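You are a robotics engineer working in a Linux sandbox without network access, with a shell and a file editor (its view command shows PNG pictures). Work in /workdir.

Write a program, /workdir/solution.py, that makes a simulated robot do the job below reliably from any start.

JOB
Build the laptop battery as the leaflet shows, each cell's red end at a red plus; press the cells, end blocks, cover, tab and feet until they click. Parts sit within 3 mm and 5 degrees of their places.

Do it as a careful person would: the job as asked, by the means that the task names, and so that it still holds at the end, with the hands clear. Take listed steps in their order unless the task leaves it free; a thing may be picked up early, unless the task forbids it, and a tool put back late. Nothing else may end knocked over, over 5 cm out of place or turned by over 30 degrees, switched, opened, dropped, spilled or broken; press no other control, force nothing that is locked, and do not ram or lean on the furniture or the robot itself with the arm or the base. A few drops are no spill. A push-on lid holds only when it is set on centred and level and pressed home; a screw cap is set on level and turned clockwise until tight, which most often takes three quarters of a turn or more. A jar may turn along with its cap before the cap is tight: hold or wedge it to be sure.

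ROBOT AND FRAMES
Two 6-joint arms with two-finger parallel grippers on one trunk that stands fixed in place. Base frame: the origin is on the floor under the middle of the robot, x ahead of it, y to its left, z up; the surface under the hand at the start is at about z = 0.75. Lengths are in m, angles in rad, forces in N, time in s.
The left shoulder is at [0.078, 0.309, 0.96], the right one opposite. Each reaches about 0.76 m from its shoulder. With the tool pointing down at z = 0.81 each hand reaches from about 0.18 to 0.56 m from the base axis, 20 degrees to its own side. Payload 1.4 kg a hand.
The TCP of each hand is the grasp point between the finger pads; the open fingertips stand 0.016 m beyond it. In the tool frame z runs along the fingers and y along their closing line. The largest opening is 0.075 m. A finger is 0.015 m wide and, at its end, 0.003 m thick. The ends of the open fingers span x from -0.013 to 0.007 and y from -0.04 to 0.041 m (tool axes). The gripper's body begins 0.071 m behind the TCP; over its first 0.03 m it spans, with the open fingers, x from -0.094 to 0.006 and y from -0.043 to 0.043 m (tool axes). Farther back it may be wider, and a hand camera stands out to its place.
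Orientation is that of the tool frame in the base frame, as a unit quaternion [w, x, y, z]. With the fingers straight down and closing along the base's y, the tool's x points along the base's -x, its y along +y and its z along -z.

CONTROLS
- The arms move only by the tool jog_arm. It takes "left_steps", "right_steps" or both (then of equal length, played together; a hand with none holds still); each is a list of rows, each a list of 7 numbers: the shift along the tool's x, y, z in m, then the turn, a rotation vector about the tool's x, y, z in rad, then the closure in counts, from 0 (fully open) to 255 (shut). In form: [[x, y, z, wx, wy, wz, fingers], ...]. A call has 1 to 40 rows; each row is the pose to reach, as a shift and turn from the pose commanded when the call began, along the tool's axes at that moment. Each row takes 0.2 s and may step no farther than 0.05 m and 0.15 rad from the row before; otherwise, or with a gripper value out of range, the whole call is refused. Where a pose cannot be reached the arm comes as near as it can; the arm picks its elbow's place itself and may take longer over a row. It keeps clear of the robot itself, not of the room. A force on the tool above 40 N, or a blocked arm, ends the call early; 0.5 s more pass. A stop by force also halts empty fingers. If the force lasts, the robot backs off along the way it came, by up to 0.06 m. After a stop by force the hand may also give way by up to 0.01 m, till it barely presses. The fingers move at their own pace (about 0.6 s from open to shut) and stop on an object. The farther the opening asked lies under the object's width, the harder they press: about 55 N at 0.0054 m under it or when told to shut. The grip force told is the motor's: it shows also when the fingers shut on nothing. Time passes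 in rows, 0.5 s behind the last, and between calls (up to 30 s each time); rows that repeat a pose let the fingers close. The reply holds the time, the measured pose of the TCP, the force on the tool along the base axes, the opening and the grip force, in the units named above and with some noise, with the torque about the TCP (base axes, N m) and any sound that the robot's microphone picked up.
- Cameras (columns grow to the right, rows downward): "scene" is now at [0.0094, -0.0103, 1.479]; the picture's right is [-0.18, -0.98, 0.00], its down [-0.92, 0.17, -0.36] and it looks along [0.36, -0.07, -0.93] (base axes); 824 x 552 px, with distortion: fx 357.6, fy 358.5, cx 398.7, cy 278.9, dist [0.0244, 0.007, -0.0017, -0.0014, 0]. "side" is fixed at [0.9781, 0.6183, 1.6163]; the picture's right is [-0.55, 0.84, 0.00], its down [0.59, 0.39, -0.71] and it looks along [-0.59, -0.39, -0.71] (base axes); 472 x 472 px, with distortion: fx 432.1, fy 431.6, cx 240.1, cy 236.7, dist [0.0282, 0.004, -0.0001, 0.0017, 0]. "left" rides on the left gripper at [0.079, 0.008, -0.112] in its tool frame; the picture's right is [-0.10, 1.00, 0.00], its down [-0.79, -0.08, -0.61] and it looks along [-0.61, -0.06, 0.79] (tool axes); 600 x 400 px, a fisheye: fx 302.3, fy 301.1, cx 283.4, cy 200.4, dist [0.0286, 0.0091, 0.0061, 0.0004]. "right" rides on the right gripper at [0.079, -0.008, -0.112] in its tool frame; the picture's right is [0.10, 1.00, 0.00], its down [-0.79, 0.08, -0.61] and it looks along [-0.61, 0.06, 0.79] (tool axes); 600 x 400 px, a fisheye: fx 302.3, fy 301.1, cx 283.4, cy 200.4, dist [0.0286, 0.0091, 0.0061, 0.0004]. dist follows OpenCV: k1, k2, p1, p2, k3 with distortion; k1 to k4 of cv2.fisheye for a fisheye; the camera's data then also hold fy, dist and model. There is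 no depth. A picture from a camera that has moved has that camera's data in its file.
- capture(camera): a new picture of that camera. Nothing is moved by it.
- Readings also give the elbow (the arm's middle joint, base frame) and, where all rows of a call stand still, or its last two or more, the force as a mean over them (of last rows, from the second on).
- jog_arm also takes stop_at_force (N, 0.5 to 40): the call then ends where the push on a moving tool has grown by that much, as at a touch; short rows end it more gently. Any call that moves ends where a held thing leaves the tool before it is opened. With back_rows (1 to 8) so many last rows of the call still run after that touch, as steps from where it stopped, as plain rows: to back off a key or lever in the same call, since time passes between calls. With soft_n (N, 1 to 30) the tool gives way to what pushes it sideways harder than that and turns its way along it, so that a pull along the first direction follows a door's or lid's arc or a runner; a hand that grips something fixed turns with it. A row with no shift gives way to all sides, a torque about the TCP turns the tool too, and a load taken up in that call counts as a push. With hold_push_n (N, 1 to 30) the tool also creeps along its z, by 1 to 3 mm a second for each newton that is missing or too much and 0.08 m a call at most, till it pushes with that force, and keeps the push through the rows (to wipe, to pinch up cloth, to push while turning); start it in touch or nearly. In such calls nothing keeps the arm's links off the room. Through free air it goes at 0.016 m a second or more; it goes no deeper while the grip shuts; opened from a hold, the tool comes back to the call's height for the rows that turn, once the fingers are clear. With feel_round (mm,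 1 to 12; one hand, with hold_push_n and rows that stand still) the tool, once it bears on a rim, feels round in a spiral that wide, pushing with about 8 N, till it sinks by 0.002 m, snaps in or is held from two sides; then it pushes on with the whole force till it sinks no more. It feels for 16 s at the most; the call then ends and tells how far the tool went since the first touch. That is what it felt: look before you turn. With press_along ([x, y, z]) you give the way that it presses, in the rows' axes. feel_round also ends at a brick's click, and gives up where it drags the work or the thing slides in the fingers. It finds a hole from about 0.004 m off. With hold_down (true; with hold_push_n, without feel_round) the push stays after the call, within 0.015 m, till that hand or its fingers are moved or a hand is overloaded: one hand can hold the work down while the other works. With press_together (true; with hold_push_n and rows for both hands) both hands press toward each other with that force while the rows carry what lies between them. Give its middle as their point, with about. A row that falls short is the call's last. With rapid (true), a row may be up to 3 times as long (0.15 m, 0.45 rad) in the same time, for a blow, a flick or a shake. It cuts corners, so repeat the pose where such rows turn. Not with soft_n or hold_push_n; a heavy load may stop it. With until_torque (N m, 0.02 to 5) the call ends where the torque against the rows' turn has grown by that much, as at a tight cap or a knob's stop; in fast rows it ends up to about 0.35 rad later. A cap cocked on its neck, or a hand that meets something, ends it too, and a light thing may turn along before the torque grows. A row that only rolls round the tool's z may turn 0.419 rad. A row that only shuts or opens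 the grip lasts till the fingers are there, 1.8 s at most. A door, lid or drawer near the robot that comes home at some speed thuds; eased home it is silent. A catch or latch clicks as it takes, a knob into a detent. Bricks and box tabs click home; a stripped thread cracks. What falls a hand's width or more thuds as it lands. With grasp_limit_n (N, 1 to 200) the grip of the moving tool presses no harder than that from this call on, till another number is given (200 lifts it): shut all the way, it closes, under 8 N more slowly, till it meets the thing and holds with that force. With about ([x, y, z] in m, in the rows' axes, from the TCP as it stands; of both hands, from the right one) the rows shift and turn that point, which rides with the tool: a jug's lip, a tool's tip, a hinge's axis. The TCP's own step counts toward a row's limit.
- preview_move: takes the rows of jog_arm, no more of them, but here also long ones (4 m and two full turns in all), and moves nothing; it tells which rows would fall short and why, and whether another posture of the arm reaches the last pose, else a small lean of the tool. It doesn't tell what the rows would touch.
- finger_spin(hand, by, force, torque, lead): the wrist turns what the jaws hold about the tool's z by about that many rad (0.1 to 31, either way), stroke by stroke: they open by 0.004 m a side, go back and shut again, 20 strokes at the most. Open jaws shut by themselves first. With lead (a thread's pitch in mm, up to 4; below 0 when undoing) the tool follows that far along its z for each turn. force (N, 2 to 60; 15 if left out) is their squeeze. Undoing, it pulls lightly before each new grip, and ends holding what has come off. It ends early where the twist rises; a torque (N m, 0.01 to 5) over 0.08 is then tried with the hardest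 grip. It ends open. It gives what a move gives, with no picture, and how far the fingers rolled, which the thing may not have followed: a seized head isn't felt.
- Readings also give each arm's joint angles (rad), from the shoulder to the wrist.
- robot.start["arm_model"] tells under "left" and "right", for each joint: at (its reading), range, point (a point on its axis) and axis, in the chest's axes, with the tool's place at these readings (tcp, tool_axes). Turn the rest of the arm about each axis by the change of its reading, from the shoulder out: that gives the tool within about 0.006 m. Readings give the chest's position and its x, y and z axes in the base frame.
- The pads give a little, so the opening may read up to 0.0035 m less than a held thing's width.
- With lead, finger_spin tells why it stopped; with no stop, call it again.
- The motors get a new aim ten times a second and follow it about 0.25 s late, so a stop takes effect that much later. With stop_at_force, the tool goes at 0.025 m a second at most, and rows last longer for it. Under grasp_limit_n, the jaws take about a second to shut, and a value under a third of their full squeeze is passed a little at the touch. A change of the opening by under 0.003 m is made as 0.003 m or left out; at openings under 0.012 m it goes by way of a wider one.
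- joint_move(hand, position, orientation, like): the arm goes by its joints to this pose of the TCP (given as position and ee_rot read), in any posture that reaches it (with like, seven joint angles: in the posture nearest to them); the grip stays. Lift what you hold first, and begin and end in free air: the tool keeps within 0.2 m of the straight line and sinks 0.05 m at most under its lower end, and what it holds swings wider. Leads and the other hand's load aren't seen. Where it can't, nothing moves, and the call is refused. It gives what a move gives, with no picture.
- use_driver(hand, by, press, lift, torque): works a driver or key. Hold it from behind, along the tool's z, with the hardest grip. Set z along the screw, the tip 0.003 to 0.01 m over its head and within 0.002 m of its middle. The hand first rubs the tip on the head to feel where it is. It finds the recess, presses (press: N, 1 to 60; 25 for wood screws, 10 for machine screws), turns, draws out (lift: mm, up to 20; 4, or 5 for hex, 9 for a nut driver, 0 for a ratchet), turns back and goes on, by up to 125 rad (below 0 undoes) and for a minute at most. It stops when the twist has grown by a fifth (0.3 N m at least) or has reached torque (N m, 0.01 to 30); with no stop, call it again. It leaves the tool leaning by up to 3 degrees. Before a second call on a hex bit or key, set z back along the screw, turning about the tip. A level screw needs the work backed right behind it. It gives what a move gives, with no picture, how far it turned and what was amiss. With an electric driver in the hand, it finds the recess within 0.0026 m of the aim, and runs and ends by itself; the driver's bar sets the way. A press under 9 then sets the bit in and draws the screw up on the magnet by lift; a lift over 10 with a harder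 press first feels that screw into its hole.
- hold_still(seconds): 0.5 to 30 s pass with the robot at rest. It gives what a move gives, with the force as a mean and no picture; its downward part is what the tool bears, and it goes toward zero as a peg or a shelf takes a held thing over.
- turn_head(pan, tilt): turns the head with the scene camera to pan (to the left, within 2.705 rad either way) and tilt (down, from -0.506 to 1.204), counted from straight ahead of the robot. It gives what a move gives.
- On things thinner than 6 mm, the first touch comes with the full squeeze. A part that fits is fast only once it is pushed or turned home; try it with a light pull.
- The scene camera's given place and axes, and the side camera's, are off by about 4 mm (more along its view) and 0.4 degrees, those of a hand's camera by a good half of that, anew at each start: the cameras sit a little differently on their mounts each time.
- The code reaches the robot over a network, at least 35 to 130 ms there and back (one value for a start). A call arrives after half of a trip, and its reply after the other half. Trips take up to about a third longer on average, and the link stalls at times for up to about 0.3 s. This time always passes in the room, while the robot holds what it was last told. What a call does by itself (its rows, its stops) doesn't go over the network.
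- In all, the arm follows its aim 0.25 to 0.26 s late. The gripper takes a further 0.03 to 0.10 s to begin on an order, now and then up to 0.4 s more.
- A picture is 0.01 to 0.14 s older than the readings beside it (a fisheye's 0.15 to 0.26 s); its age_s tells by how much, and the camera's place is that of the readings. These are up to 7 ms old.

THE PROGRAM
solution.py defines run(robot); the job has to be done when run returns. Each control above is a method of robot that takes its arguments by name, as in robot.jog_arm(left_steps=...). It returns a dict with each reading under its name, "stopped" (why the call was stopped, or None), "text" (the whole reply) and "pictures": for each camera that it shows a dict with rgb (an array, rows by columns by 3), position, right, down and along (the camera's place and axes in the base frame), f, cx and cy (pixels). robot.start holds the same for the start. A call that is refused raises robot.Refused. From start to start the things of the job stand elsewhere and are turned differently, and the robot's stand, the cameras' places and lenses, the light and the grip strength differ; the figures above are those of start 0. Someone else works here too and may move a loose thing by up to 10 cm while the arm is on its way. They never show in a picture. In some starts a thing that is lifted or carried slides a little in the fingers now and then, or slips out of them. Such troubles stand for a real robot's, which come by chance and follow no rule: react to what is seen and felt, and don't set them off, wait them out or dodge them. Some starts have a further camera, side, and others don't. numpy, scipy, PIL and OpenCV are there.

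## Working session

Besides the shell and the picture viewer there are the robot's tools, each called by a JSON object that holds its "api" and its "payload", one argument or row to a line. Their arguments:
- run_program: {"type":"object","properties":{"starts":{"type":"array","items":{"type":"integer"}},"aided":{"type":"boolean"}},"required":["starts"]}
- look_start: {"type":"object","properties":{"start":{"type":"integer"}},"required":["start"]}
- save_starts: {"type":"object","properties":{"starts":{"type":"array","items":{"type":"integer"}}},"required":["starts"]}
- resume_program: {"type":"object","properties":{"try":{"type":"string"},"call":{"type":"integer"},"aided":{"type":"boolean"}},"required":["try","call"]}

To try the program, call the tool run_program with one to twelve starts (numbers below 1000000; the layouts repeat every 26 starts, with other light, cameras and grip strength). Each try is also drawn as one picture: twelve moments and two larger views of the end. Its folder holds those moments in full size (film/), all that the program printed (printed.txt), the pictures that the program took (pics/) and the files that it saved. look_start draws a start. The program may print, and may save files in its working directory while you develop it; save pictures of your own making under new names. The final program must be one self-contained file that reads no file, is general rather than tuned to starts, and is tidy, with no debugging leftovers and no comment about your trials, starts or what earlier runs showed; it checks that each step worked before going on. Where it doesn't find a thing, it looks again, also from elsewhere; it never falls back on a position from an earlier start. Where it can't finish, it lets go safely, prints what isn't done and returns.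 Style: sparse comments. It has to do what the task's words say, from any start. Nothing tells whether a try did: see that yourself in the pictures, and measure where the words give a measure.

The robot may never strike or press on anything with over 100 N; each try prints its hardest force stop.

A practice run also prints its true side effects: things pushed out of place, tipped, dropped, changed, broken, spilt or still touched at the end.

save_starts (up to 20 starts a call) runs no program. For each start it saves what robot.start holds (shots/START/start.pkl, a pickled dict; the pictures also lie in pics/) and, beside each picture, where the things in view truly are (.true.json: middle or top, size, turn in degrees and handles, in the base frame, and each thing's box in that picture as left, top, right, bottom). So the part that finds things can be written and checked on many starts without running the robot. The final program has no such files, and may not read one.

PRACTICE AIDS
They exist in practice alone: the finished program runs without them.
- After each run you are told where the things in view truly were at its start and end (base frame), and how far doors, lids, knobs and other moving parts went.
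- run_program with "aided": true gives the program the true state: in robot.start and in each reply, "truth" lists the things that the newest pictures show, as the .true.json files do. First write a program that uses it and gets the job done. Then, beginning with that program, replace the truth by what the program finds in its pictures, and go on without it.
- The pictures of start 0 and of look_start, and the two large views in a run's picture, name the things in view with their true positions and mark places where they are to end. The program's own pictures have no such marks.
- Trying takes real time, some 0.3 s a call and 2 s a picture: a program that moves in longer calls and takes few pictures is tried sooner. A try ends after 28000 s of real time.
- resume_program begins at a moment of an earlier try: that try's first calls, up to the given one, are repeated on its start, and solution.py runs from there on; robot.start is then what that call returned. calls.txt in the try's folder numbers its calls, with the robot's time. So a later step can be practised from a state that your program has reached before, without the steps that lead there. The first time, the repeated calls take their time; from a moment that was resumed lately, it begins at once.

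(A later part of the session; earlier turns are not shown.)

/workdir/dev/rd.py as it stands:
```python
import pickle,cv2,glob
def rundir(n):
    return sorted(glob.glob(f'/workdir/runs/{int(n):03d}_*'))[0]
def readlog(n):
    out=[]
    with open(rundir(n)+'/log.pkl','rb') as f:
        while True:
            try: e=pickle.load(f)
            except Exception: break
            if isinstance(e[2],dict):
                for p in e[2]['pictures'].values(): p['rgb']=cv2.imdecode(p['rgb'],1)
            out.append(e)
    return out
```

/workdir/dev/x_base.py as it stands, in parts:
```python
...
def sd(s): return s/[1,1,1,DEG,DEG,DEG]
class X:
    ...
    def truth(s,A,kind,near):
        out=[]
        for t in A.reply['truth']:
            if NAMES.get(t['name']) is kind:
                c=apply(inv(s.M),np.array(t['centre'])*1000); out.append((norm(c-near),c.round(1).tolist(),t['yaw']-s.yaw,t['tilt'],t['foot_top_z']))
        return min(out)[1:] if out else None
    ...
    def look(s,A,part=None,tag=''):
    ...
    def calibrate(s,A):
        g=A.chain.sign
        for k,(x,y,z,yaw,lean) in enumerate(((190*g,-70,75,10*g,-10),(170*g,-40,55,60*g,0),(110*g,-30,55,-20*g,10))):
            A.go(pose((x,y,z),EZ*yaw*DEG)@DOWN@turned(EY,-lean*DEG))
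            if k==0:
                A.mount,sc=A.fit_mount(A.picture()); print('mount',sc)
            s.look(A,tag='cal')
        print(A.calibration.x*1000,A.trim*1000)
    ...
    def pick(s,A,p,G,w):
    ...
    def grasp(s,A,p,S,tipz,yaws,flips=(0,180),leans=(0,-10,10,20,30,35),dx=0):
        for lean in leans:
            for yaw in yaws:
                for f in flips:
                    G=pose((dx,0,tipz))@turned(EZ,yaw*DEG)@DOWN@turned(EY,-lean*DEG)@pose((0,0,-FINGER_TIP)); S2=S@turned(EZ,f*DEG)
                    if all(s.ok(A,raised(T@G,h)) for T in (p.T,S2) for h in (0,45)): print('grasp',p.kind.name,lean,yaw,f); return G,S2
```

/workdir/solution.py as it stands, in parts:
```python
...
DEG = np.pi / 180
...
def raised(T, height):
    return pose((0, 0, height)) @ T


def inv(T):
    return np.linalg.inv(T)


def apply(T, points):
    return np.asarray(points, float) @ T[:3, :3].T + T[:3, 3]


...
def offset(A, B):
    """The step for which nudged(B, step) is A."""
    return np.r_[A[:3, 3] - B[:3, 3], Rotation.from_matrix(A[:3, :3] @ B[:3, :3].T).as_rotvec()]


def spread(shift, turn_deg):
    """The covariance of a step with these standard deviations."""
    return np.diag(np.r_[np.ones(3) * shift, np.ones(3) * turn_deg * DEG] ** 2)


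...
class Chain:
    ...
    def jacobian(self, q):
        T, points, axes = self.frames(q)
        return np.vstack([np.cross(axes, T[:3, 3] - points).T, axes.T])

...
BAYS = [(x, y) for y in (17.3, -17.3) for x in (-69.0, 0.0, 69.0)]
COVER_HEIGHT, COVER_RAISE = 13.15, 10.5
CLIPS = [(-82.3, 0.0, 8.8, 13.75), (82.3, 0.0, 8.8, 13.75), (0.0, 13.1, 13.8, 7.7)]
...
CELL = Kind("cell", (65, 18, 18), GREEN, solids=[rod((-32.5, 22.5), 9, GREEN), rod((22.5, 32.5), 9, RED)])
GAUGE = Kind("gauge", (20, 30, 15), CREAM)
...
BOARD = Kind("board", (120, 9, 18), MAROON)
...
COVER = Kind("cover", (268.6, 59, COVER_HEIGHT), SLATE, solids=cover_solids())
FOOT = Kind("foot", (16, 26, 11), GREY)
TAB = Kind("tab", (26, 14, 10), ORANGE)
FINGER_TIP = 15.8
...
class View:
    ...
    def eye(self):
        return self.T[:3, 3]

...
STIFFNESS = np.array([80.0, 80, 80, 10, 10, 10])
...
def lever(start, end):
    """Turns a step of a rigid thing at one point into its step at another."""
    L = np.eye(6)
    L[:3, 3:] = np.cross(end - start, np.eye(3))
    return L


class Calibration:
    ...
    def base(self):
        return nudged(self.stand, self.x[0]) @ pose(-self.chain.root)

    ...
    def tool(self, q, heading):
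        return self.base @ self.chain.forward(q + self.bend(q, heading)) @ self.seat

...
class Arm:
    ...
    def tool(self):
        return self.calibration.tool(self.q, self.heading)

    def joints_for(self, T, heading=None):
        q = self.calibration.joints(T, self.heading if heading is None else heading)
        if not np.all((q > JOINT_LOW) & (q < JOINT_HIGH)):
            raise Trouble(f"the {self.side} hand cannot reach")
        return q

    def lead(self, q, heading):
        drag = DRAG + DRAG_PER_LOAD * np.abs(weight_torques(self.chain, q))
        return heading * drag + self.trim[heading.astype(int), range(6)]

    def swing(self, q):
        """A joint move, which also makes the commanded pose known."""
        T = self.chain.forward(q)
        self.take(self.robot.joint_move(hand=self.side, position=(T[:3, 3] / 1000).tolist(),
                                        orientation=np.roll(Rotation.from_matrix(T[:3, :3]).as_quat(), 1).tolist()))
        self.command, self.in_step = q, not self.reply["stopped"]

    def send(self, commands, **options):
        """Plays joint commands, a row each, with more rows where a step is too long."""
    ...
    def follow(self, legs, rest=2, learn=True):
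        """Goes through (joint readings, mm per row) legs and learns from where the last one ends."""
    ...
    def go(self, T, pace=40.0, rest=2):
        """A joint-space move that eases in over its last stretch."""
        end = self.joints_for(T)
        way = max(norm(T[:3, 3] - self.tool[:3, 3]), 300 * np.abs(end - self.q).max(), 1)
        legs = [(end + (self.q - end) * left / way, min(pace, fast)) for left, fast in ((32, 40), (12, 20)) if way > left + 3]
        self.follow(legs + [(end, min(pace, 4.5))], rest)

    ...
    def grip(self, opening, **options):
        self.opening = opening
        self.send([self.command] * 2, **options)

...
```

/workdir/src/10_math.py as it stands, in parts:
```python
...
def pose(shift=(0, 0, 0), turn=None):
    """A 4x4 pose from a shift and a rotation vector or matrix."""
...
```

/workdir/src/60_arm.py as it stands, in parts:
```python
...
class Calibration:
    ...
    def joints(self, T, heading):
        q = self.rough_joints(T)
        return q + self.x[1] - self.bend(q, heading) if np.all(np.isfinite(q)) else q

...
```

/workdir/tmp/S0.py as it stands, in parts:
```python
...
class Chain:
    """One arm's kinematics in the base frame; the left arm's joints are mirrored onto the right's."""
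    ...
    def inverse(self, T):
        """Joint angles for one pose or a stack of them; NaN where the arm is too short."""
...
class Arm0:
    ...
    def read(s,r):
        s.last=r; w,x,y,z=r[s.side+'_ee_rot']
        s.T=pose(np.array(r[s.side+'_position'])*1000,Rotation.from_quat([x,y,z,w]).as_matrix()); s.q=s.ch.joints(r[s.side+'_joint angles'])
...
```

```bash
cd /workdir && cat > tmp/an16.py <<'EOF'
import sys,glob; sys.path+=['dev']
from rd import *
for f in sorted(glob.glob('src/[1-6]*.py')): exec(open(f).read())
np.set_printoptions(suppress=True,precision=1,linewidth=200)
L=readlog(int(sys.argv[1])); cmd={}; prev={}
for i,(n,kw,r) in enumerate(L):
    if n=='joint_move':
        s=kw['hand']; w,x,y,z=kw['orientation']; cmd[s]=pose(np.array(kw['position'])*1000,Rotation.from_quat([x,y,z,w]).as_matrix())
    elif n=='jog_arm':
        s='left' if 'left_steps' in kw else 'right'; row=np.array(kw[s+'_steps'][-1]); cmd[s]=cmd[s]@pose(row[:3]*1000,row[3:6])
    else: continue
    ch=Chain(s); q=ch.joints(r[s+'_joint angles'])
    if any(a<=i<=b for a,b in eval(sys.argv[2])): print(i,n,len(kw.get(s+'_steps',[])),'cmd-q',((ch.inverse(cmd[s])-q)*1000).round(),'dq',((q-prev.get(s,q))*1000).round(),r[s+'_ft_force'],r['time_s'])
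    prev[s]=q
EOF
python3 tmp/an16.py 16 '[(19,66),(160,170)]'
```

```text
19 jog_arm 7 cmd-q [  5. -29. -17.  15.  11.  -6.] dq [   0. -101.  -52.  157.    0.   -7.] [-0.9, -0.8, -4.6] 29.6
20 jog_arm 31 cmd-q [  7.  31. -27.  16. -10. -14.] dq [  937.   621. -1108.   375.  -595. -1960.] [-9.6, -8.8, -0.4] 36.4
22 jog_arm 8 cmd-q [  3.  23.  17. -18. -11.   9.] dq [  4.  14.  40. -52.  -9.   6.] [0.5, -0.7, 1.9] 38.8
24 joint_move 0 cmd-q [ -2. -38.  13. -14. -11.  14.] dq [ -7.  -7.  26. -23.  -2.   3.] [10.4, 8.8, -1.3] 39.8
25 jog_arm 1 cmd-q [ -2. -36.  13. -13. -10.  14.] dq [ 0. -2.  0. -1. -1.  0.] [10.3, 8.9, -0.9] 40.6
26 joint_move 0 cmd-q [ -1. -36. -12.  10.  -0.   9.] dq [  0.   0. -12.   7.   1.   5.] [0.4, 0.2, -2.7] 41.4
27 jog_arm 1 cmd-q [ -1. -36. -12.   9.  -0.   7.] dq [0. 0. 0. 1. 0. 2.] [1.1, 1.1, -3.8] 42.1
28 joint_move 0 cmd-q [ -2. -36.  16. -16.  -0. -14.] dq [ 1.  0.  9. -5.  0. -2.] [9.3, 8.3, 0.0] 42.9
29 jog_arm 1 cmd-q [ -2. -36.  15. -14.  -0. -14.] dq [ 0.  0.  1. -2.  0.  0.] [9.8, 8.9, -1.5] 43.7
30 joint_move 0 cmd-q [ -7. -35.   1.   1.  -0. -16.] dq [-1. -1. -1.  0.  0. -3.] [5.3, 5.7, -2.3] 44.5
31 jog_arm 1 cmd-q [ -7. -35.   1.  -1.  -0. -16.] dq [0. 0. 0. 2. 0. 0.] [3.6, 3.7, -2.0] 45.2
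32 joint_move 0 cmd-q [ -2. -35.  13.   1.  -0.  -9.] dq [ 1.  0.  3. -2.  0. -7.] [10.1, 8.9, -1.4] 46.0
33 jog_arm 1 cmd-q [ -2. -35.   9.   1.  -0.  -9.] dq [0. 0. 4. 0. 0. 0.] [8.5, 8.2, -3.3] 46.8
34 joint_move 0 cmd-q [ -5.  -2. -26.   1.  -0.  13.] dq [-3.  1. -2.  0.  0.  2.] [-5.8, -3.3, -1.1] 47.5
35 jog_arm 1 cmd-q [-5. -2. -3. -1. -0. 12.] dq [  0.   0. -23.   2.   0.   1.] [-5.8, -4.4, -1.5] 48.3
36 jog_arm 2 cmd-q [  4. -35. -19.  14. -10.  12.] dq [  3. -10.  -3.  28.  -1.   4.] [0.1, -1.5, -3.7] 49.3
37 jog_arm 13 cmd-q [  4.  30.  10. -13. -10.  10.] dq [  6.  19.  47. -65.   0.   3.] [1.8, 0.6, 4.3] 52.5
38 jog_arm 5 cmd-q [  8. -33. -13.  14. -10.   9.] dq [ -4. -21. -53.  65.   0.   0.] [2.4, 2.0, -2.5] 54.0
39 jog_arm 14 cmd-q [  4.  32.   9. -10. -10.  10.] dq [  4.  19.  54. -68.   0.   0.] [0.8, 0.2, 3.4] 57.4
40 jog_arm 5 cmd-q [  6. -38. -12.   9. -10.   9.] dq [ -2. -14. -55.  73.   0.   0.] [-0.6, -0.9, -3.3] 59.0
41 jog_arm 13 cmd-q [  4.  25.  19. -20. -10.  10.] dq [  2.  21.  45. -63.   0.   0.] [1.1, -0.7, 4.5] 62.1
42 jog_arm 5 cmd-q [ -4. -32.  -9.  18. -11.   8.] dq [ -7. -31. -40.  51.   0.   0.] [4.0, 3.2, -3.6] 63.7
43 jog_arm 15 cmd-q [-4. 32.  5. -8. -5. -9.] dq [ -4.  21.  61. -66.  -6.  -7.] [-4.8, -2.2, 2.9] 67.3
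44 jog_arm 6 cmd-q [  6. -34. -13.  12.  11.  13.] dq [  5. -11. -72.  78.   6.   0.] [-0.3, -1.7, -3.2] 69.1
45 jog_arm 14 cmd-q [  8.  41.  19. -28.  11.   9.] dq [  4.   9.  44. -52.   1.   9.] [-2.1, -3.3, 6.9] 72.4
46 jog_arm 4 cmd-q [ 1. 54. 29. 18. 10.  2.] dq [-2. 19. -5.  5.  2. -2.] [-8.6, -7.3, 6.9] 73.8
47 jog_arm 5 cmd-q [  5. -38.  -6.   9.   8. -10.] dq [  0. -33. -28.  42.   0.  -7.] [2.3, 1.5, -2.3] 75.4
48 jog_arm 14 cmd-q [  4.  30.  10. -13. -10. -14.] dq [  2.  16.  59. -70.  -3.   0.] [2.5, 0.8, 3.8] 78.8
49 jog_arm 5 cmd-q [  8. -36. -21.  13. -10.  14.] dq [  0.  -7. -66.  75.   0.   0.] [0.7, -0.5, -4.1] 80.3
50 jog_arm 13 cmd-q [  6.  27.  18. -23. -10.  10.] dq [  2.  21.  38. -56.   0.   9.] [3.6, 1.4, 4.5] 83.5
51 jog_arm 5 cmd-q [ -6. -42.  -1.   3.  -7. -15.] dq [ -7. -30. -29.  54.  -4.  -5.] [-0.5, 0.0, -3.9] 85.1
52 jog_arm 13 cmd-q [ -9.  27.  15. -13.  10. -15.] dq [ -2.  16.  59. -76.   4.  -4.] [2.5, 2.7, 3.8] 88.2
53 jog_arm 6 cmd-q [ -5. -25. -35.  27.  11.  -9.] dq [ -2. -19. -51.  64.   0.  -5.] [-0.4, 1.2, -4.5] 90.0
54 jog_arm 13 cmd-q [  4.  40.   3. -15.  11.  12.] dq [  5.  19.  37. -50.   1.   4.] [-1.1, -2.3, 3.8] 93.2
55 jog_arm 5 cmd-q [  7. -35. -15.  14.  11.  13.] dq [  4. -18. -40.  54.   0.   5.] [-0.5, -0.8, -3.9] 94.8
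56 jog_arm 13 cmd-q [  5.  42.   3. -17.   9.   9.] dq [  2.   7.  57. -61.   2.   5.] [0.9, -0.3, 3.9] 97.9
57 jog_arm 4 cmd-q [ 2. 71. 24. 22. 12.  2.] dq [-2.  2.  0.  1.  0. -2.] [-3.7, -2.3, 8.3] 99.3
58 jog_arm 5 cmd-q [ -4.  27. -23.  21.   8. -12.] dq [ -5.   2. -71.  65.   0.  -5.] [-9.1, -6.7, -0.6] 100.9
59 jog_arm 12 cmd-q [ -7.  32.  20. -28. -10. -13.] dq [ -2.  17.  33. -44.  -3.  -3.] [1.1, 2.2, 5.7] 103.8
60 jog_arm 5 cmd-q [  4. -42.  -3.   4. -10.  12.] dq [  5. -24. -26.  47.   0.   3.] [1.2, 0.1, -4.2] 105.4
61 jog_arm 13 cmd-q [  6.  29.  42. -48. -10.  10.] dq [  4.  14.  30. -40.   0.   7.] [8.1, 4.1, 9.4] 108.6
62 jog_arm 4 cmd-q [ 0. 64. 17. 28. 11.  2.] dq [ 0.  7.  8. -5.  1. -2.] [-3.1, -2.9, 8.6] 110.0
63 jog_arm 5 cmd-q [ -5. -39.   5.   1.  -9. -15.] dq [ -7.  -5. -82.  66.  -3.  -3.] [4.6, 4.0, -2.9] 111.6
64 jog_arm 15 cmd-q [ -4.  35.  13. -20.   9. -12.] dq [ -6.  10.  68. -71.   3.  -7.] [3.2, 3.3, 6.8] 115.2
65 jog_arm 4 cmd-q [-1. 72. 21. 26. 12.  0.] dq [ 2.  0.  4. -2.  0.  0.] [-0.9, -0.2, 10.7] 116.7
66 jog_arm 5 cmd-q [ -3. -35. -23.  17.  10. -12.] dq [ -3. -33.  -7.  40.   0.   0.] [0.2, 0.2, -3.4] 118.2
160 jog_arm 14 cmd-q [ -4.  34.  14. -21. -10. -12.] dq [ -3.  11.  57. -63.  -4.  -3.] [2.9, 3.0, 5.8] 337.6
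161 jog_arm 4 cmd-q [ -3.  67.  19. -22. -22.  -2.] dq [ 2.  1.  0.  0. -2.  2.] [-1.6, -1.6, 10.5] 338.9
162 jog_arm 5 cmd-q [ -3. -33. -16.   9.  -7.  -9.] dq [ -6. -31. -23.  47.  -1.  -2.] [0.3, -0.6, -4.2] 340.5
163 jog_arm 14 cmd-q [  2.  41.  22. -40.   7.  12.] dq [  7.   9.  42. -42.   7.   3.] [2.0, 0.8, 7.1] 343.9
164 jog_arm 4 cmd-q [ -0.  64.  19. -22. -21.   1.] dq [ 0.  3.  0.  0. -4. -1.] [-1.6, -1.7, 9.1] 345.3
165 jog_arm 4 cmd-q [-4. 13. 13. -9.  8. 10.] dq [  -5.   23. -110.   79.    4.    1.] [-9.9, -7.9, 0.0] 346.7
166 jog_arm 16 cmd-q [ -9.  26.  16. -19. -10.   9.] dq [  0.   8.  79. -82.  -4.   2.] [-0.8, -0.6, 2.7] 350.5
167 jog_arm 4 cmd-q [ -7. -43.  10.   6.  -7. -12.] dq [ -3. -34.   3.  47.  -3.  -3.] [5.0, 5.5, -2.4] 351.9
168 jog_arm 14 cmd-q [ -6.  42.  24. -54.  -8. -13.] dq [  0.  -2.  28. -30.   1.  -2.] [5.0, 5.3, 9.5] 355.2
169 jog_arm 3 cmd-q [-18.  82. -55.  12. -21. -20.] dq [ 12. -40.  79. -66.  13.   7.] [1.2, 1.5, 10.8] 372.0
170 jog_arm 2 cmd-q [ -18.   59. -105.   82.  -21.  -20.] dq [-2. -2. -2.  7.  0. -2.] [-2.5, -2.0, 2.4] 373.1
```

```bash
cd /workdir
cat > tmp/exp4.py <<'EOF'
def bear(A,legs,point):
    """legs: (tool pose, force, rows); point in tool frame"""
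    cmds=[]; c0=A.command; last=A.q
    for T,F,n in legs:
        q=A.joints_for(T); cal=A.calibration
        h=np.where(np.abs(q-last)>.002,np.sign(q-last),0.); h[1]=1
        J=lever(T[:3,3],apply(T,point))[:3]@np.kron(np.eye(2),cal.base[:3,:3])@A.chain.jacobian(q+cal.x[1])
        c=q+A.lead(q,h)+(1/STIFFNESS+cal.x[2])*(np.array(F)@J)/1000
        if not cmds: c0=A.q+A.lead(q,h)
        cmds+=list(np.linspace(c0,c,n+1)[1:]); c0=c; last=q; A.heading=np.where(h!=0,h,A.heading)
    A.send(cmds)
def run(robot):
    import os; print(os.getcwd())
    sel=int(abs(robot.start['pictures']['left']['cx'])*10)
    x=X(robot); R=x.R; L=x.L
    by=lambda k:[p for p in x.parts if p.kind is k]
    def where(A,p,S): return sd(offset(A.tool@p.held,S))
    def sync(A):
        A.command=A.q.copy(); A.send([A.joints_for(raised(A.tool,25))]*2); A.swing(A.q.copy())
    def insert(A,p,S,stages,off,F=3):
        size=p.kind.size; u=-np.sign(off); H=inv(p.held); pt=apply(p.held,(0,0,-size[2]/2))
        slope=np.array([(0.9/size[i]+1.3*DEG)*u[i] for i in (0,1)])
        def at(o,h,k=1): return pose(S[:3,3]+(o[0],o[1],h-size[2]/2),np.array([-slope[1],slope[0],0])*k)@pose((0,0,size[2]/2),S[:3,:3])@H
        o=np.array(off,float)
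        A.go(at(o,stages[0][1]+14),10,rest=0); out=''
        for ax,rim in stages:
            bear(A,[(at(o,rim-1),(0,0,-.5),4 if not out else 2),(at(o,rim-1),(0,0,-1),1)],pt); out+=f' touch {where(A,p,S)[:3]}'
            o=o*(1-np.array(ax)); f=u*ax*F/np.sqrt(sum(ax))
            bear(A,[(at(o,rim-1),(*f,-1.5),4),(at(o,rim-1),(*f,-1.5),1)],pt); out+=f' drag {where(A,p,S)}'
        bear(A,[(at(o,0,0),(0,0,-2),3),(at(o,0,0),(0,0,-2),1)],pt); out+=f' down {where(A,p,S)[:3]}'
        print(_LOG.n,p.kind.name,off,F,out,A.heard,flush=True)
    def press(A,T,pt):
        A.heard.clear(); T0=A.tool
        for F in (8,14,20,25,30):
            try: bear(A,[(T0,(0,0,-F),3)],pt) if F==8 else A.send(list(np.linspace(A.command,c0+(c1-c0)*F/8,4)[1:]))
            except Trouble as e: print(e); break
            finally: print('   push',F,A.force,sd(offset(A.tool,T0)),A.heard)
            if F==8: q=A.joints_for(T0); c0=q+A.lead(q,np.eye(6)[1]); c1=A.command
            if A.heard: break
        if A.in_step: A.send(list(np.linspace(A.command,A.joints_for(T0),3)[1:]))
        return bool(A.heard)
    def release(A,p,S,w=6):
        A.grip(A.width+w); p.T=A.tool@p.held; p.held=None
        if not A.in_step: sync(A)
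        else: A.go(raised(A.tool,25),15)
        p.T=S; p.cov=spread(1.5,2); x.look(A,p,'end'); print('TRUTH',x.truth(A,p.kind,p.T[:3,3]))
    def job(A,p,S,tipz,yaws,w,stages,offs,snap=True,flips=(0,180),ref=None,leans=(10,20,30,35)):
        G,S=x.grasp(A,p,S,tipz,yaws,flips,leans); x.pick(A,p,G,w); A.grip(0,grasp_limit_n=40)
        A.go(raised(S,22)@inv(p.held)); x.look(A,p,'above')
        for off,F in offs:
            A.heard.clear(); insert(A,p,(x.shell.T if ref is None else ref)@S,stages,off,F)
        if snap: press(A,A.tool,p.held[:3,3])
        release(A,p,S); return S
    def tips(A,p,top,w=0):
        Rm=A.tool[:3,:3]; pt=np.array([5.8 if Rm[2,0]<0 else -6.2,0,FINGER_TIP]); T=pose(top,Rm)@pose(-pt)
        A.opening=w; A.go(raised(T,14),10); bear(A,[(T,(0,0,-1),4)],pt); print('tips',sd(offset(A.tool,T))); ok=press(A,T,pt)
        if not A.in_step: sync(A)
        else: A.go(raised(A.tool,25),15)
        A.grip(30); x.look(A,p,'pressed'); A.grip(30); print('TRUTH',x.truth(A,p.kind,p.T[:3,3])); return ok
    def park(A): A.go(raised(A.tool,50)); A.follow([(A.park,40)])
    import os,time
    k=0
    for k in range(9):
        try: os.mkdir(f'/tmp/exp4_{k}'); break
        except FileExistsError: pass
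        except Exception as e: print(e); k=sel%3; break
    print('variant',k,time.time())
    two=[((1,0),6.5),((0,1),3)]
    if k==0:
        x.calibrate(R)
        job(R,by(GAUGE)[0],pose((-115.45,0,14)),1,(90,-90),30,two,[((3,3),3),((3,-3),3),((3,3),2),((3,-3),2),((4,4),1.2),((4,-4),1.2),((3,3),3)],leans=(30,35))
        job(R,by(BOARD)[0],pose((-30,0,12)),2.5,(90,-90),9,[((1,1),7.9)],[((3,1.5),3),((-3,1.5),3),((3,-1.5),3),((-3,-1.5),3),((3,1.5),2),((-3,1.5),2),((3,-1.5),2),((-3,-1.5),2),((3,1.5),3)],False)
    if k==1:
        x.calibrate(L)
        for p,b in zip([p for p in by(CELL) if p.T[0,0]>0],BAYS[:2]+BAYS[4:]):
            job(L,p,pose((*b,14.4)),-3.5,(-90,),18,[((1,0),7.6)],[((2,0),3),((2,0),2),((2,0),1.2),((2,0),3)],False,(0,)); tips(L,p,(*b,20),8)
        c=by(COVER)[0]
        job(L,c,pose((0,0,12+COVER_HEIGHT/2)),-1,(-90,),59,[((1,0),2)],[((0,0),0)],True,(0,))
    if k==2:
        x.calibrate(R); c=by(COVER)[0]
        for p,(u,v,_,_) in zip(by(FOOT)+by(TAB),CLIPS):
            G,S=x.grasp(R,p,c.T@pose((u,v,COVER_HEIGHT/2+p.kind.size[2]/2+2)),0,(90,-90) if p.kind is FOOT else (0,180),leans=(10,20,30))
            x.pick(R,p,G,26); R.grip(0,grasp_limit_n=40); S=inv(c.T)@S; R.go(raised(c.T@S,20)@inv(p.held)); x.look(R,c,'cover'); x.look(R,p,'held')
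            for d in (4,3,2,1,0):
                D=c.T@pose((d*(u<0),d*(u>=0),0))@S; R.go(raised(D,14)@inv(p.held),10); bear(R,[(D@inv(p.held),(0,0,-1),4)],p.held[:3,3]); x.look(R,c,'cover'); x.look(R,p,'held'); print('at',d,where(R,p,c.T@S))
                if press(R,R.tool,p.held[:3,3]): break
                if not R.in_step: sync(R)
            release(R,p,raised(c.T@S,-2))
EOF
rm -rf /tmp/exp4_*; cat src/[1-6]*.py dev/x_base.py tmp/exp4.py dev/logwrap.py > solution.py
```

```text
(no output)
```

{"api": "run_program", "payload": {
  "starts": [5,31,57],
  "aided": true
}}

```text
start 5: the program ran to its end; ended at 199 s after 125 calls; force stops 0; side effects: none; picture: runs/017_start5/film.png
truly, at the start (base frame, m): red protection board middle [0.478, -0.289, 0.769], turned -88.0 degrees; yellow thermal cutout middle [0.284, -0.038, 0.754], turned 44.0 degrees; green round cell middle [0.349, 0.224, 0.769], turned -90.0 degrees; green round cell middle [0.349, 0.128, 0.769], turned 90.0 degrees; green round cell middle [0.407, 0.224, 0.769], turned 90.0 degrees; green round cell middle [0.407, 0.128, 0.769], turned -90.0 degrees; green round cell middle [0.465, 0.224, 0.769], turned -90.0 degrees; green round cell middle [0.465, 0.128, 0.769], turned -90.0 degrees; blue contact block middle [0.301, -0.382, 0.765], turned 163.0 degrees; white charge gauge middle [0.405, -0.394, 0.757], turned -80.0 degrees; black battery cover middle [0.349, -0.054, 0.768], turned -90.0 degrees; orange release tab middle [0.336, -0.262, 0.765], turned -91.0 degrees; grey battery foot middle [0.502, -0.413, 0.755], turned 66.0 degrees; grey battery foot middle [0.289, -0.201, 0.755], turned 178.0 degrees; battery mat board middle [0.407, -0.054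, 0.758], turned -90.0 degrees; grey battery shell middle [0.447, -0.054, 0.768], turned -90.0 degrees
truly, at the end (base frame, m): red protection board middle [0.446, -0.023, 0.772], turned -90.0 degrees; yellow thermal cutout middle [0.284, -0.038, 0.754], turned 44.0 degrees; green round cell middle [0.349, 0.225, 0.769], turned -90.0 degrees; green round cell middle [0.349, 0.129, 0.769], turned 90.0 degrees; green round cell middle [0.407, 0.224, 0.769], turned 90.0 degrees; green round cell middle [0.407, 0.128, 0.769], turned -90.0 degrees; green round cell middle [0.465, 0.224, 0.769], turned -90.0 degrees; green round cell middle [0.465, 0.128, 0.769], turned -90.0 degrees; blue contact block middle [0.301, -0.383, 0.764], turned 163.0 degrees; white charge gauge middle [0.446, 0.062, 0.774], turned 90.0 degrees; black battery cover middle [0.349, -0.053, 0.768], turned -90.0 degrees; orange release tab middle [0.336, -0.261, 0.765], turned -91.0 degrees; grey battery foot middle [0.502, -0.413, 0.755], turned 66.0 degrees; grey battery foot middle [0.289, -0.201, 0.755], turned 178.0 degrees; grey battery shell middle [0.446, -0.053, 0.768], turned -90.0 degrees; battery mat board middle [0.407, -0.054, 0.758], turned -90.0 degrees
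truly, parts that move: top key slides from 0 (shut) to 2 (open) mm: -0 at the start, -0 to -0 on the way, -0 at the end; fan wheel turns from 0 (shut) to 360 (open) degrees: -0 at the start, -0 to -0 on the way, -0 at the end; front right heat sink screw turns from 0 (shut) to 2320 (open) degrees: 0 at the start, 0 to 0 on the way, 0 at the end; f one key slides from 0 (shut) to 2 (open) mm: -0 at the start, -0 to -0 on the way, -0 at the end
12] []
   push 8 [ 3.2  1.5 11. ] [ 0.16 -0.92 -1.36 -0.01 -0.3   0.06] []
   push 14 [-1.  -1.2 16.9] [ 1.12 -2.45 -2.98 -0.39 -0.84  0.12] []
   push 20 [-2.6 -2.6 23.3] [ 2.84 -4.42 -5.74 -0.84 -1.2   0.11] []
   push 25 [ 1.3  1.6 26.7] [  4.65  -7.09 -11.94  -1.43  -1.81   0.13] []
   push 30 [-0.8 -1.5 31.2] [  5.38  -7.8  -13.29  -1.57  -1.97   0.23] []
73 look end 0.43/214 0.57/389 0.84/100 corr [-0.28 -0.68 -1.04  0.   -0.02  0.1 ] part [-114.66    0.21   14.1    -0.1     0.24 -179.92]
TRUTH ([-116.0, 0.0, 14.0], 180.0, 0, [0.766, 0.781])
grasp board 10 90 0
76 look over 0.51/241 0.66/55 0.75/153 corr [ 0.46 -0.29  0.19 -0.09 -0.05  0.14] part [235.42  31.39   8.78  -0.04  -0.2    1.89]
78 look near 0.55/287 0.23/11 0.76/182 corr [ 0.1   0.18  0.67  0.02  0.01 -0.07] part [235.21  31.53   8.52  -0.11  -0.18   1.87]
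grasp err [ 1.68 -0.79 -1.17 -0.2  -0.09 -0.26]
82 look closed 0.56/281 0.0/0 0.64/133 corr [ 0.18  0.14  0.07  0.03  0.01 -0.1 ] part [235.01  31.14   8.39  -0.23  -0.04   1.41]
width 8.200000000000001 held [-1.92 -0.13 -0.77  0.08 -0.33  0.17]
86 look above 0.55/151 0.56/503 0.6/148 corr [ 0.11 -0.1   0.48  0.06  0.    0.02] part [-27.66  -2.15  32.94  -0.25  -0.21  -0.01]
90 board (3, 1.5) 3  touch [ 3.8  -0.99  5.68] drag [-2.68 -3.65  4.64  6.44 -1.36  0.  ] down [-1.2  -1.68 -0.2 ] []
94 board (-3, 1.5) 3  touch [-0.76 -2.    5.92] drag [ 4.31 -3.45  1.02  6.39  0.82 -0.17] down [ 0.92 -1.93 -0.07] []
98 board (3, -1.5) 3  touch [ 2.32 -0.4   5.98] drag [-2.34  2.35  7.17 -6.47 -1.2   0.25] down [-1.21  0.58  0.01] []
102 board (-3, -1.5) 3  touch [-3.01 -3.09  8.86] drag [ 1.99  3.64  8.63 -6.5   1.53 -0.36] down [-0.1  -0.39  0.19] []
106 board (3, 1.5) 2  touch [ 4.12 -2.04  4.25] drag [-1.84 -3.34  4.22  6.76 -1.47 -0.04] down [-0.91 -1.15  0.01] []
110 board (-3, 1.5) 2  touch [-0.09 -2.7   5.07] drag [ 2.78 -2.92  1.19  6.46  0.96 -0.08] down [-0.38 -0.56  0.  ] []
114 board (3, -1.5) 2  touch [ 2.63 -2.9  10.07] drag [-2.52  1.68  7.53 -6.57 -1.2   0.11] down [-1.03  0.28  0.07] []
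118 board (-3, -1.5) 2  touch [-2.95 -2.26  8.55] drag [ 2.21  2.43  3.8  -6.89  1.36 -0.23] down [0.74 0.79 0.11] []
122 board (3, 1.5) 3  touch [ 4.86 -1.37  4.92] drag [-2.16 -3.75  4.23  6.48 -1.42 -0.02] down [-1.11 -1.68 -0.06] []
125 look end 0.54/147 0.49/555 0.31/193 corr [ 0.11 -0.08 -0.84 -0.04 -0.02  0.04] part [-30.32   0.44  11.97   0.81  -0.11   0.47]
TRUTH ([-31.0, -1.0, 12.0], 0.0, 0, [0.763, 0.781])
calls 125 real s 293 cpu s 2

start 31: the program crashed; ended at 0 s after 0 calls; force stops 0; side effects: none; picture: runs/017_start31/film.png
truly, at the start (base frame, m): red protection board middle [0.478, -0.289, 0.769], turned -88.0 degrees; yellow thermal cutout middle [0.284, -0.038, 0.754], turned 44.0 degrees; green round cell middle [0.349, 0.224, 0.769], turned -90.0 degrees; green round cell middle [0.349, 0.128, 0.769], turned 90.0 degrees; green round cell middle [0.407, 0.224, 0.769], turned 90.0 degrees; green round cell middle [0.407, 0.128, 0.769], turned -90.0 degrees; green round cell middle [0.465, 0.224, 0.769], turned -90.0 degrees; green round cell middle [0.465, 0.128, 0.769], turned -90.0 degrees; blue contact block middle [0.301, -0.382, 0.765], turned 163.0 degrees; white charge gauge middle [0.405, -0.394, 0.757], turned -80.0 degrees; black battery cover middle [0.349, -0.054, 0.768], turned -90.0 degrees; orange release tab middle [0.336, -0.262, 0.765], turned -91.0 degrees; grey battery foot middle [0.502, -0.413, 0.755], turned 66.0 degrees; grey battery foot middle [0.289, -0.201, 0.755], turned 178.0 degrees; battery leaflet middle [0.447, 0.532, 0.883], turned -70.0 degrees; battery mat board middle [0.407, -0.054, 0.758], turned -90.0 degrees
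truly, at the end (base frame, m): red protection board middle [0.478, -0.289, 0.769], turned -88.0 degrees; yellow thermal cutout middle [0.284, -0.038, 0.754], turned 44.0 degrees; green round cell middle [0.349, 0.224, 0.769], turned -90.0 degrees; green round cell middle [0.349, 0.128, 0.769], turned 90.0 degrees; green round cell middle [0.407, 0.224, 0.769], turned 90.0 degrees; green round cell middle [0.407, 0.128, 0.769], turned -90.0 degrees; green round cell middle [0.465, 0.224, 0.769], turned -90.0 degrees; green round cell middle [0.465, 0.128, 0.769], turned -90.0 degrees; blue contact block middle [0.301, -0.382, 0.765], turned 163.0 degrees; white charge gauge middle [0.405, -0.394, 0.757], turned -80.0 degrees; black battery cover middle [0.349, -0.054, 0.768], turned -90.0 degrees; orange release tab middle [0.336, -0.262, 0.765], turned -91.0 degrees; grey battery foot middle [0.502, -0.413, 0.755], turned 66.0 degrees; grey battery foot middle [0.289, -0.201, 0.755], turned 178.0 degrees; battery leaflet middle [0.447, 0.532, 0.883], turned -70.0 degrees; battery mat board middle [0.407, -0.054, 0.758], turned -90.0 degrees
/workdir/runs/017_start31
calls 0 real s 0 cpu s 0
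Traceback (most recent call last):
  File "solution.py", line 913, in run
    try: _run(_LOG)
         ~~~~^^^^^^
  File "solution.py", line 805, in run
    x=X(robot); R=x.R; L=x.L
  File "solution.py", line 708, in __init__
    sh=[t for t in T if 'shell' in t['name']][0]
       ~~~~~~~~~~~~~~~~~~~~~~~~~~~~~~~~~~~~~~^^^
IndexError: list index out of range

start 57: the program ran to its end; ended at 290 s after 207 calls; force stops 1, the hardest at 41 N; side effects: pack cover is still touched; picture: runs/017_start57/film.png
truly, at the start (base frame, m): red protection board middle [0.478, -0.289, 0.769], turned -88.0 degrees; yellow thermal cutout middle [0.284, -0.037, 0.754], turned 44.0 degrees; green round cell middle [0.349, 0.225, 0.769], turned -90.0 degrees; green round cell middle [0.349, 0.129, 0.769], turned 90.0 degrees; green round cell middle [0.407, 0.224, 0.769], turned 90.0 degrees; green round cell middle [0.407, 0.128, 0.769], turned -90.0 degrees; green round cell middle [0.465, 0.224, 0.769], turned -90.0 degrees; green round cell middle [0.465, 0.128, 0.769], turned -90.0 degrees; blue contact block middle [0.301, -0.382, 0.765], turned 163.0 degrees; white charge gauge middle [0.405, -0.394, 0.757], turned -80.0 degrees; black battery cover middle [0.349, -0.053, 0.768], turned -90.0 degrees; orange release tab middle [0.336, -0.261, 0.765], turned -91.0 degrees; grey battery foot middle [0.502, -0.413, 0.755], turned 66.0 degrees; grey battery foot middle [0.289, -0.201, 0.755], turned 178.0 degrees; battery mat board middle [0.407, -0.054, 0.758], turned -90.0 degrees; grey battery shell middle [0.447, -0.054, 0.768], turned -90.0 degrees
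truly, at the end (base frame, m): red protection board middle [0.478, -0.288, 0.769], turned -88.0 degrees; yellow thermal cutout middle [0.284, -0.037, 0.754], turned 44.0 degrees; green round cell middle [0.456, 0.016, 0.777], turned -89.0 degrees; green round cell middle [0.349, 0.129, 0.769], turned 90.0 degrees; green round cell middle [0.407, 0.225, 0.769], turned 90.0 degrees; green round cell middle [0.457, -0.053, 0.775], turned -90.0 degrees; green round cell middle [0.423, -0.054, 0.779], turned -88.0 degrees; green round cell middle [0.424, -0.123, 0.777], turned -89.0 degrees; blue contact block middle [0.301, -0.383, 0.764], turned 164.0 degrees; white charge gauge middle [0.405, -0.394, 0.757], turned -80.0 degrees; black battery cover middle [0.44, -0.053, 0.785], turned -89.0 degrees; orange release tab middle [0.336, -0.261, 0.765], turned -91.0 degrees; grey battery foot middle [0.502, -0.413, 0.755], turned 66.0 degrees; grey battery foot middle [0.289, -0.201, 0.755], turned 178.0 degrees; grey battery shell middle [0.439, -0.053, 0.771], turned -89.0 degrees; battery mat board middle [0.407, -0.053, 0.758], turned -90.0 degrees
truly, parts that move: power button slides from 0 (shut) to 1 (open) mm: -0 at the start, -0 to -0 on the way, -0 at the end; f six key slides from 0 (shut) to 2 (open) mm: -0 at the start, -0 to -0 on the way, -0 at the end; louder button slides from 0 (shut) to 1 (open) mm: -0 at the start, -0 to -0 on the way, -0 at the end; quieter button slides from 0 (shut) to 1 (open) mm: -0 at the start, -0 to -0 on the way, -0 at the end; scr key slides from 0 (shut) to 2 (open) mm: -0 at the start, -0 to -0 on the way, -0 at the end; num key slides from 0 (shut) to 2 (open) mm: -0 at the start, -0 to -0 on the way, -0 at the end;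 prt key slides from 0 (shut) to 2 (open) mm: -0 at the start, -0 to -0 on the way, -0 at the end
7  36.2   -0.04   0.08   0.26]
158 cell (2, 0) 3  touch [-1.74 -3.81  8.71] drag [-3.07 -5.51  6.95 -1.12 -1.2  -0.02] down [-0.71 -5.13  7.28] []
162 cell (2, 0) 2  touch [-0.98 -6.19  8.52] drag [-2.09 -4.47  7.82 -0.81 -1.59  0.13] down [-0.87 -5.    7.27] []
166 cell (2, 0) 1.2  touch [-0.32 -4.15  7.95] drag [-1.15 -3.91  7.52 -0.98 -1.8  -0.07] down [-0.18 -4.21  7.13] []
170 cell (2, 0) 3  touch [-0.68 -3.02  8.29] drag [-3.29 -1.61  7.22 -0.72 -1.47  0.18] down [-0.42 -3.76  7.1 ] []
173 look end 0.4/155 0.34/393 0.24/176 corr [-0.02 -0.29 -1.5  -0.12  0.06 -0.13] part [ 66.21 -12.16  14.4    0.     0.    -0.45]
TRUTH ([69.0, -21.0, 23.0], 0.0, 5, [0.773, 0.793])
tips [ 1.44 -1.17  8.17 -0.03 -0.28 -0.04]
   push 8 [-5.   3.6  9.1] [-0.5  -3.56 -2.96 -0.81  0.29 -0.15] []
   push 14 [-0.1 -0.4 14.4] [-2.19 -5.43 -9.49 -1.37  0.86 -0.17] ['heard: snap']
181 look pressed 0.47/170 0.4/371 0.34/170 corr [ 0.45 -0.23 -0.15  0.04  0.03 -0.05] part [ 66.41 -16.01  16.5    0.36  -0.35  -0.22]
TRUTH ([69.0, -22.0, 17.0], 0.0, 12, [0.766, 0.788])
grasp cover 20 -90 0
185 look over 0.52/139 0.38/324 0.83/646 corr [-0.7  -0.68 -0.89  0.05  0.09  0.05] part [ -3.12 -94.61   6.36   0.06   0.14  -0.25]
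187 look near 0.53/129 0.35/344 0.81/695 corr [ 0.07  0.7   1.03  0.17 -0.09  0.03] part [ -3.22 -95.41   6.31   0.13   0.07  -0.17]
grasp err [ 0.61  0.17  1.31  0.13 -0.26  0.14]
191 look closed 0.55/124 0.33/386 0.74/576 corr [-0.17  0.04  0.09 -0.01 -0.01  0.02] part [ -3.52 -95.88   6.43   0.22   0.05  -0.18]
width 58.4 held [0.74 0.06 0.4  0.01 0.2  0.13]
195 look above 0.59/119 0.0/0 0.78/576 corr [ 0.22  0.13  0.96  0.08 -0.   -0.08] part [-2.3  -2.48 36.54 -0.5   0.51 -0.37]
199 cover (0, 0) 0  touch [-1.72 -1.42  7.83] drag [-1.84 -1.32  7.54 -0.2   0.34 -0.16] down [-1.53 -1.41  6.85] []
   push 8 [-2.6  0.4  9.9] [-0.71 -0.49 -0.85 -0.13  0.15 -0.09] []
   push 14 [-3.   1.7 17.4] [-0.94 -1.67 -2.48 -0.3   0.39 -0.17] []
   push 20 [-1.1  0.4 23.3] [-2.28 -3.81 -5.64 -0.84  0.86 -0.21] []
the left arm stopped short: stopped in row 3 (left hand): the force on the tool passed its limit at 41 N (the readings are from after the stop); the commanded pose is now the measured one
   push 25 [ 4.4 -2.3  3.2] [ 0.28 -2.17 -0.73 -0.62 -0.04  0.03] ['heard: snap']
207 look end 0.51/117 0.0/0 0.75/616 corr [-0.79  0.84 -0.44 -0.04  0.04  0.17] part [-2.68 -4.23 23.12 -4.82  0.16  0.36]
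TRUTH ([-1.0, -7.0, 25.0], 1.0, 6, [0.774, 0.796])
calls 207 real s 424 cpu s 5
```

```bash
cd /workdir; for d in runs/017*; do head -2 $d/printed.txt; tail -1 $d/printed.txt; done
```

```text
/workdir/runs/017_start31
calls 0 real s 0 cpu s 0
IndexError: list index out of range
/workdir/runs/017_start5
variant 0 1799014941.0044763
calls 125 real s 293 cpu s 2
/workdir/runs/017_start57
variant 1 1799014941.9219036
calls 207 real s 424 cpu s 5
```

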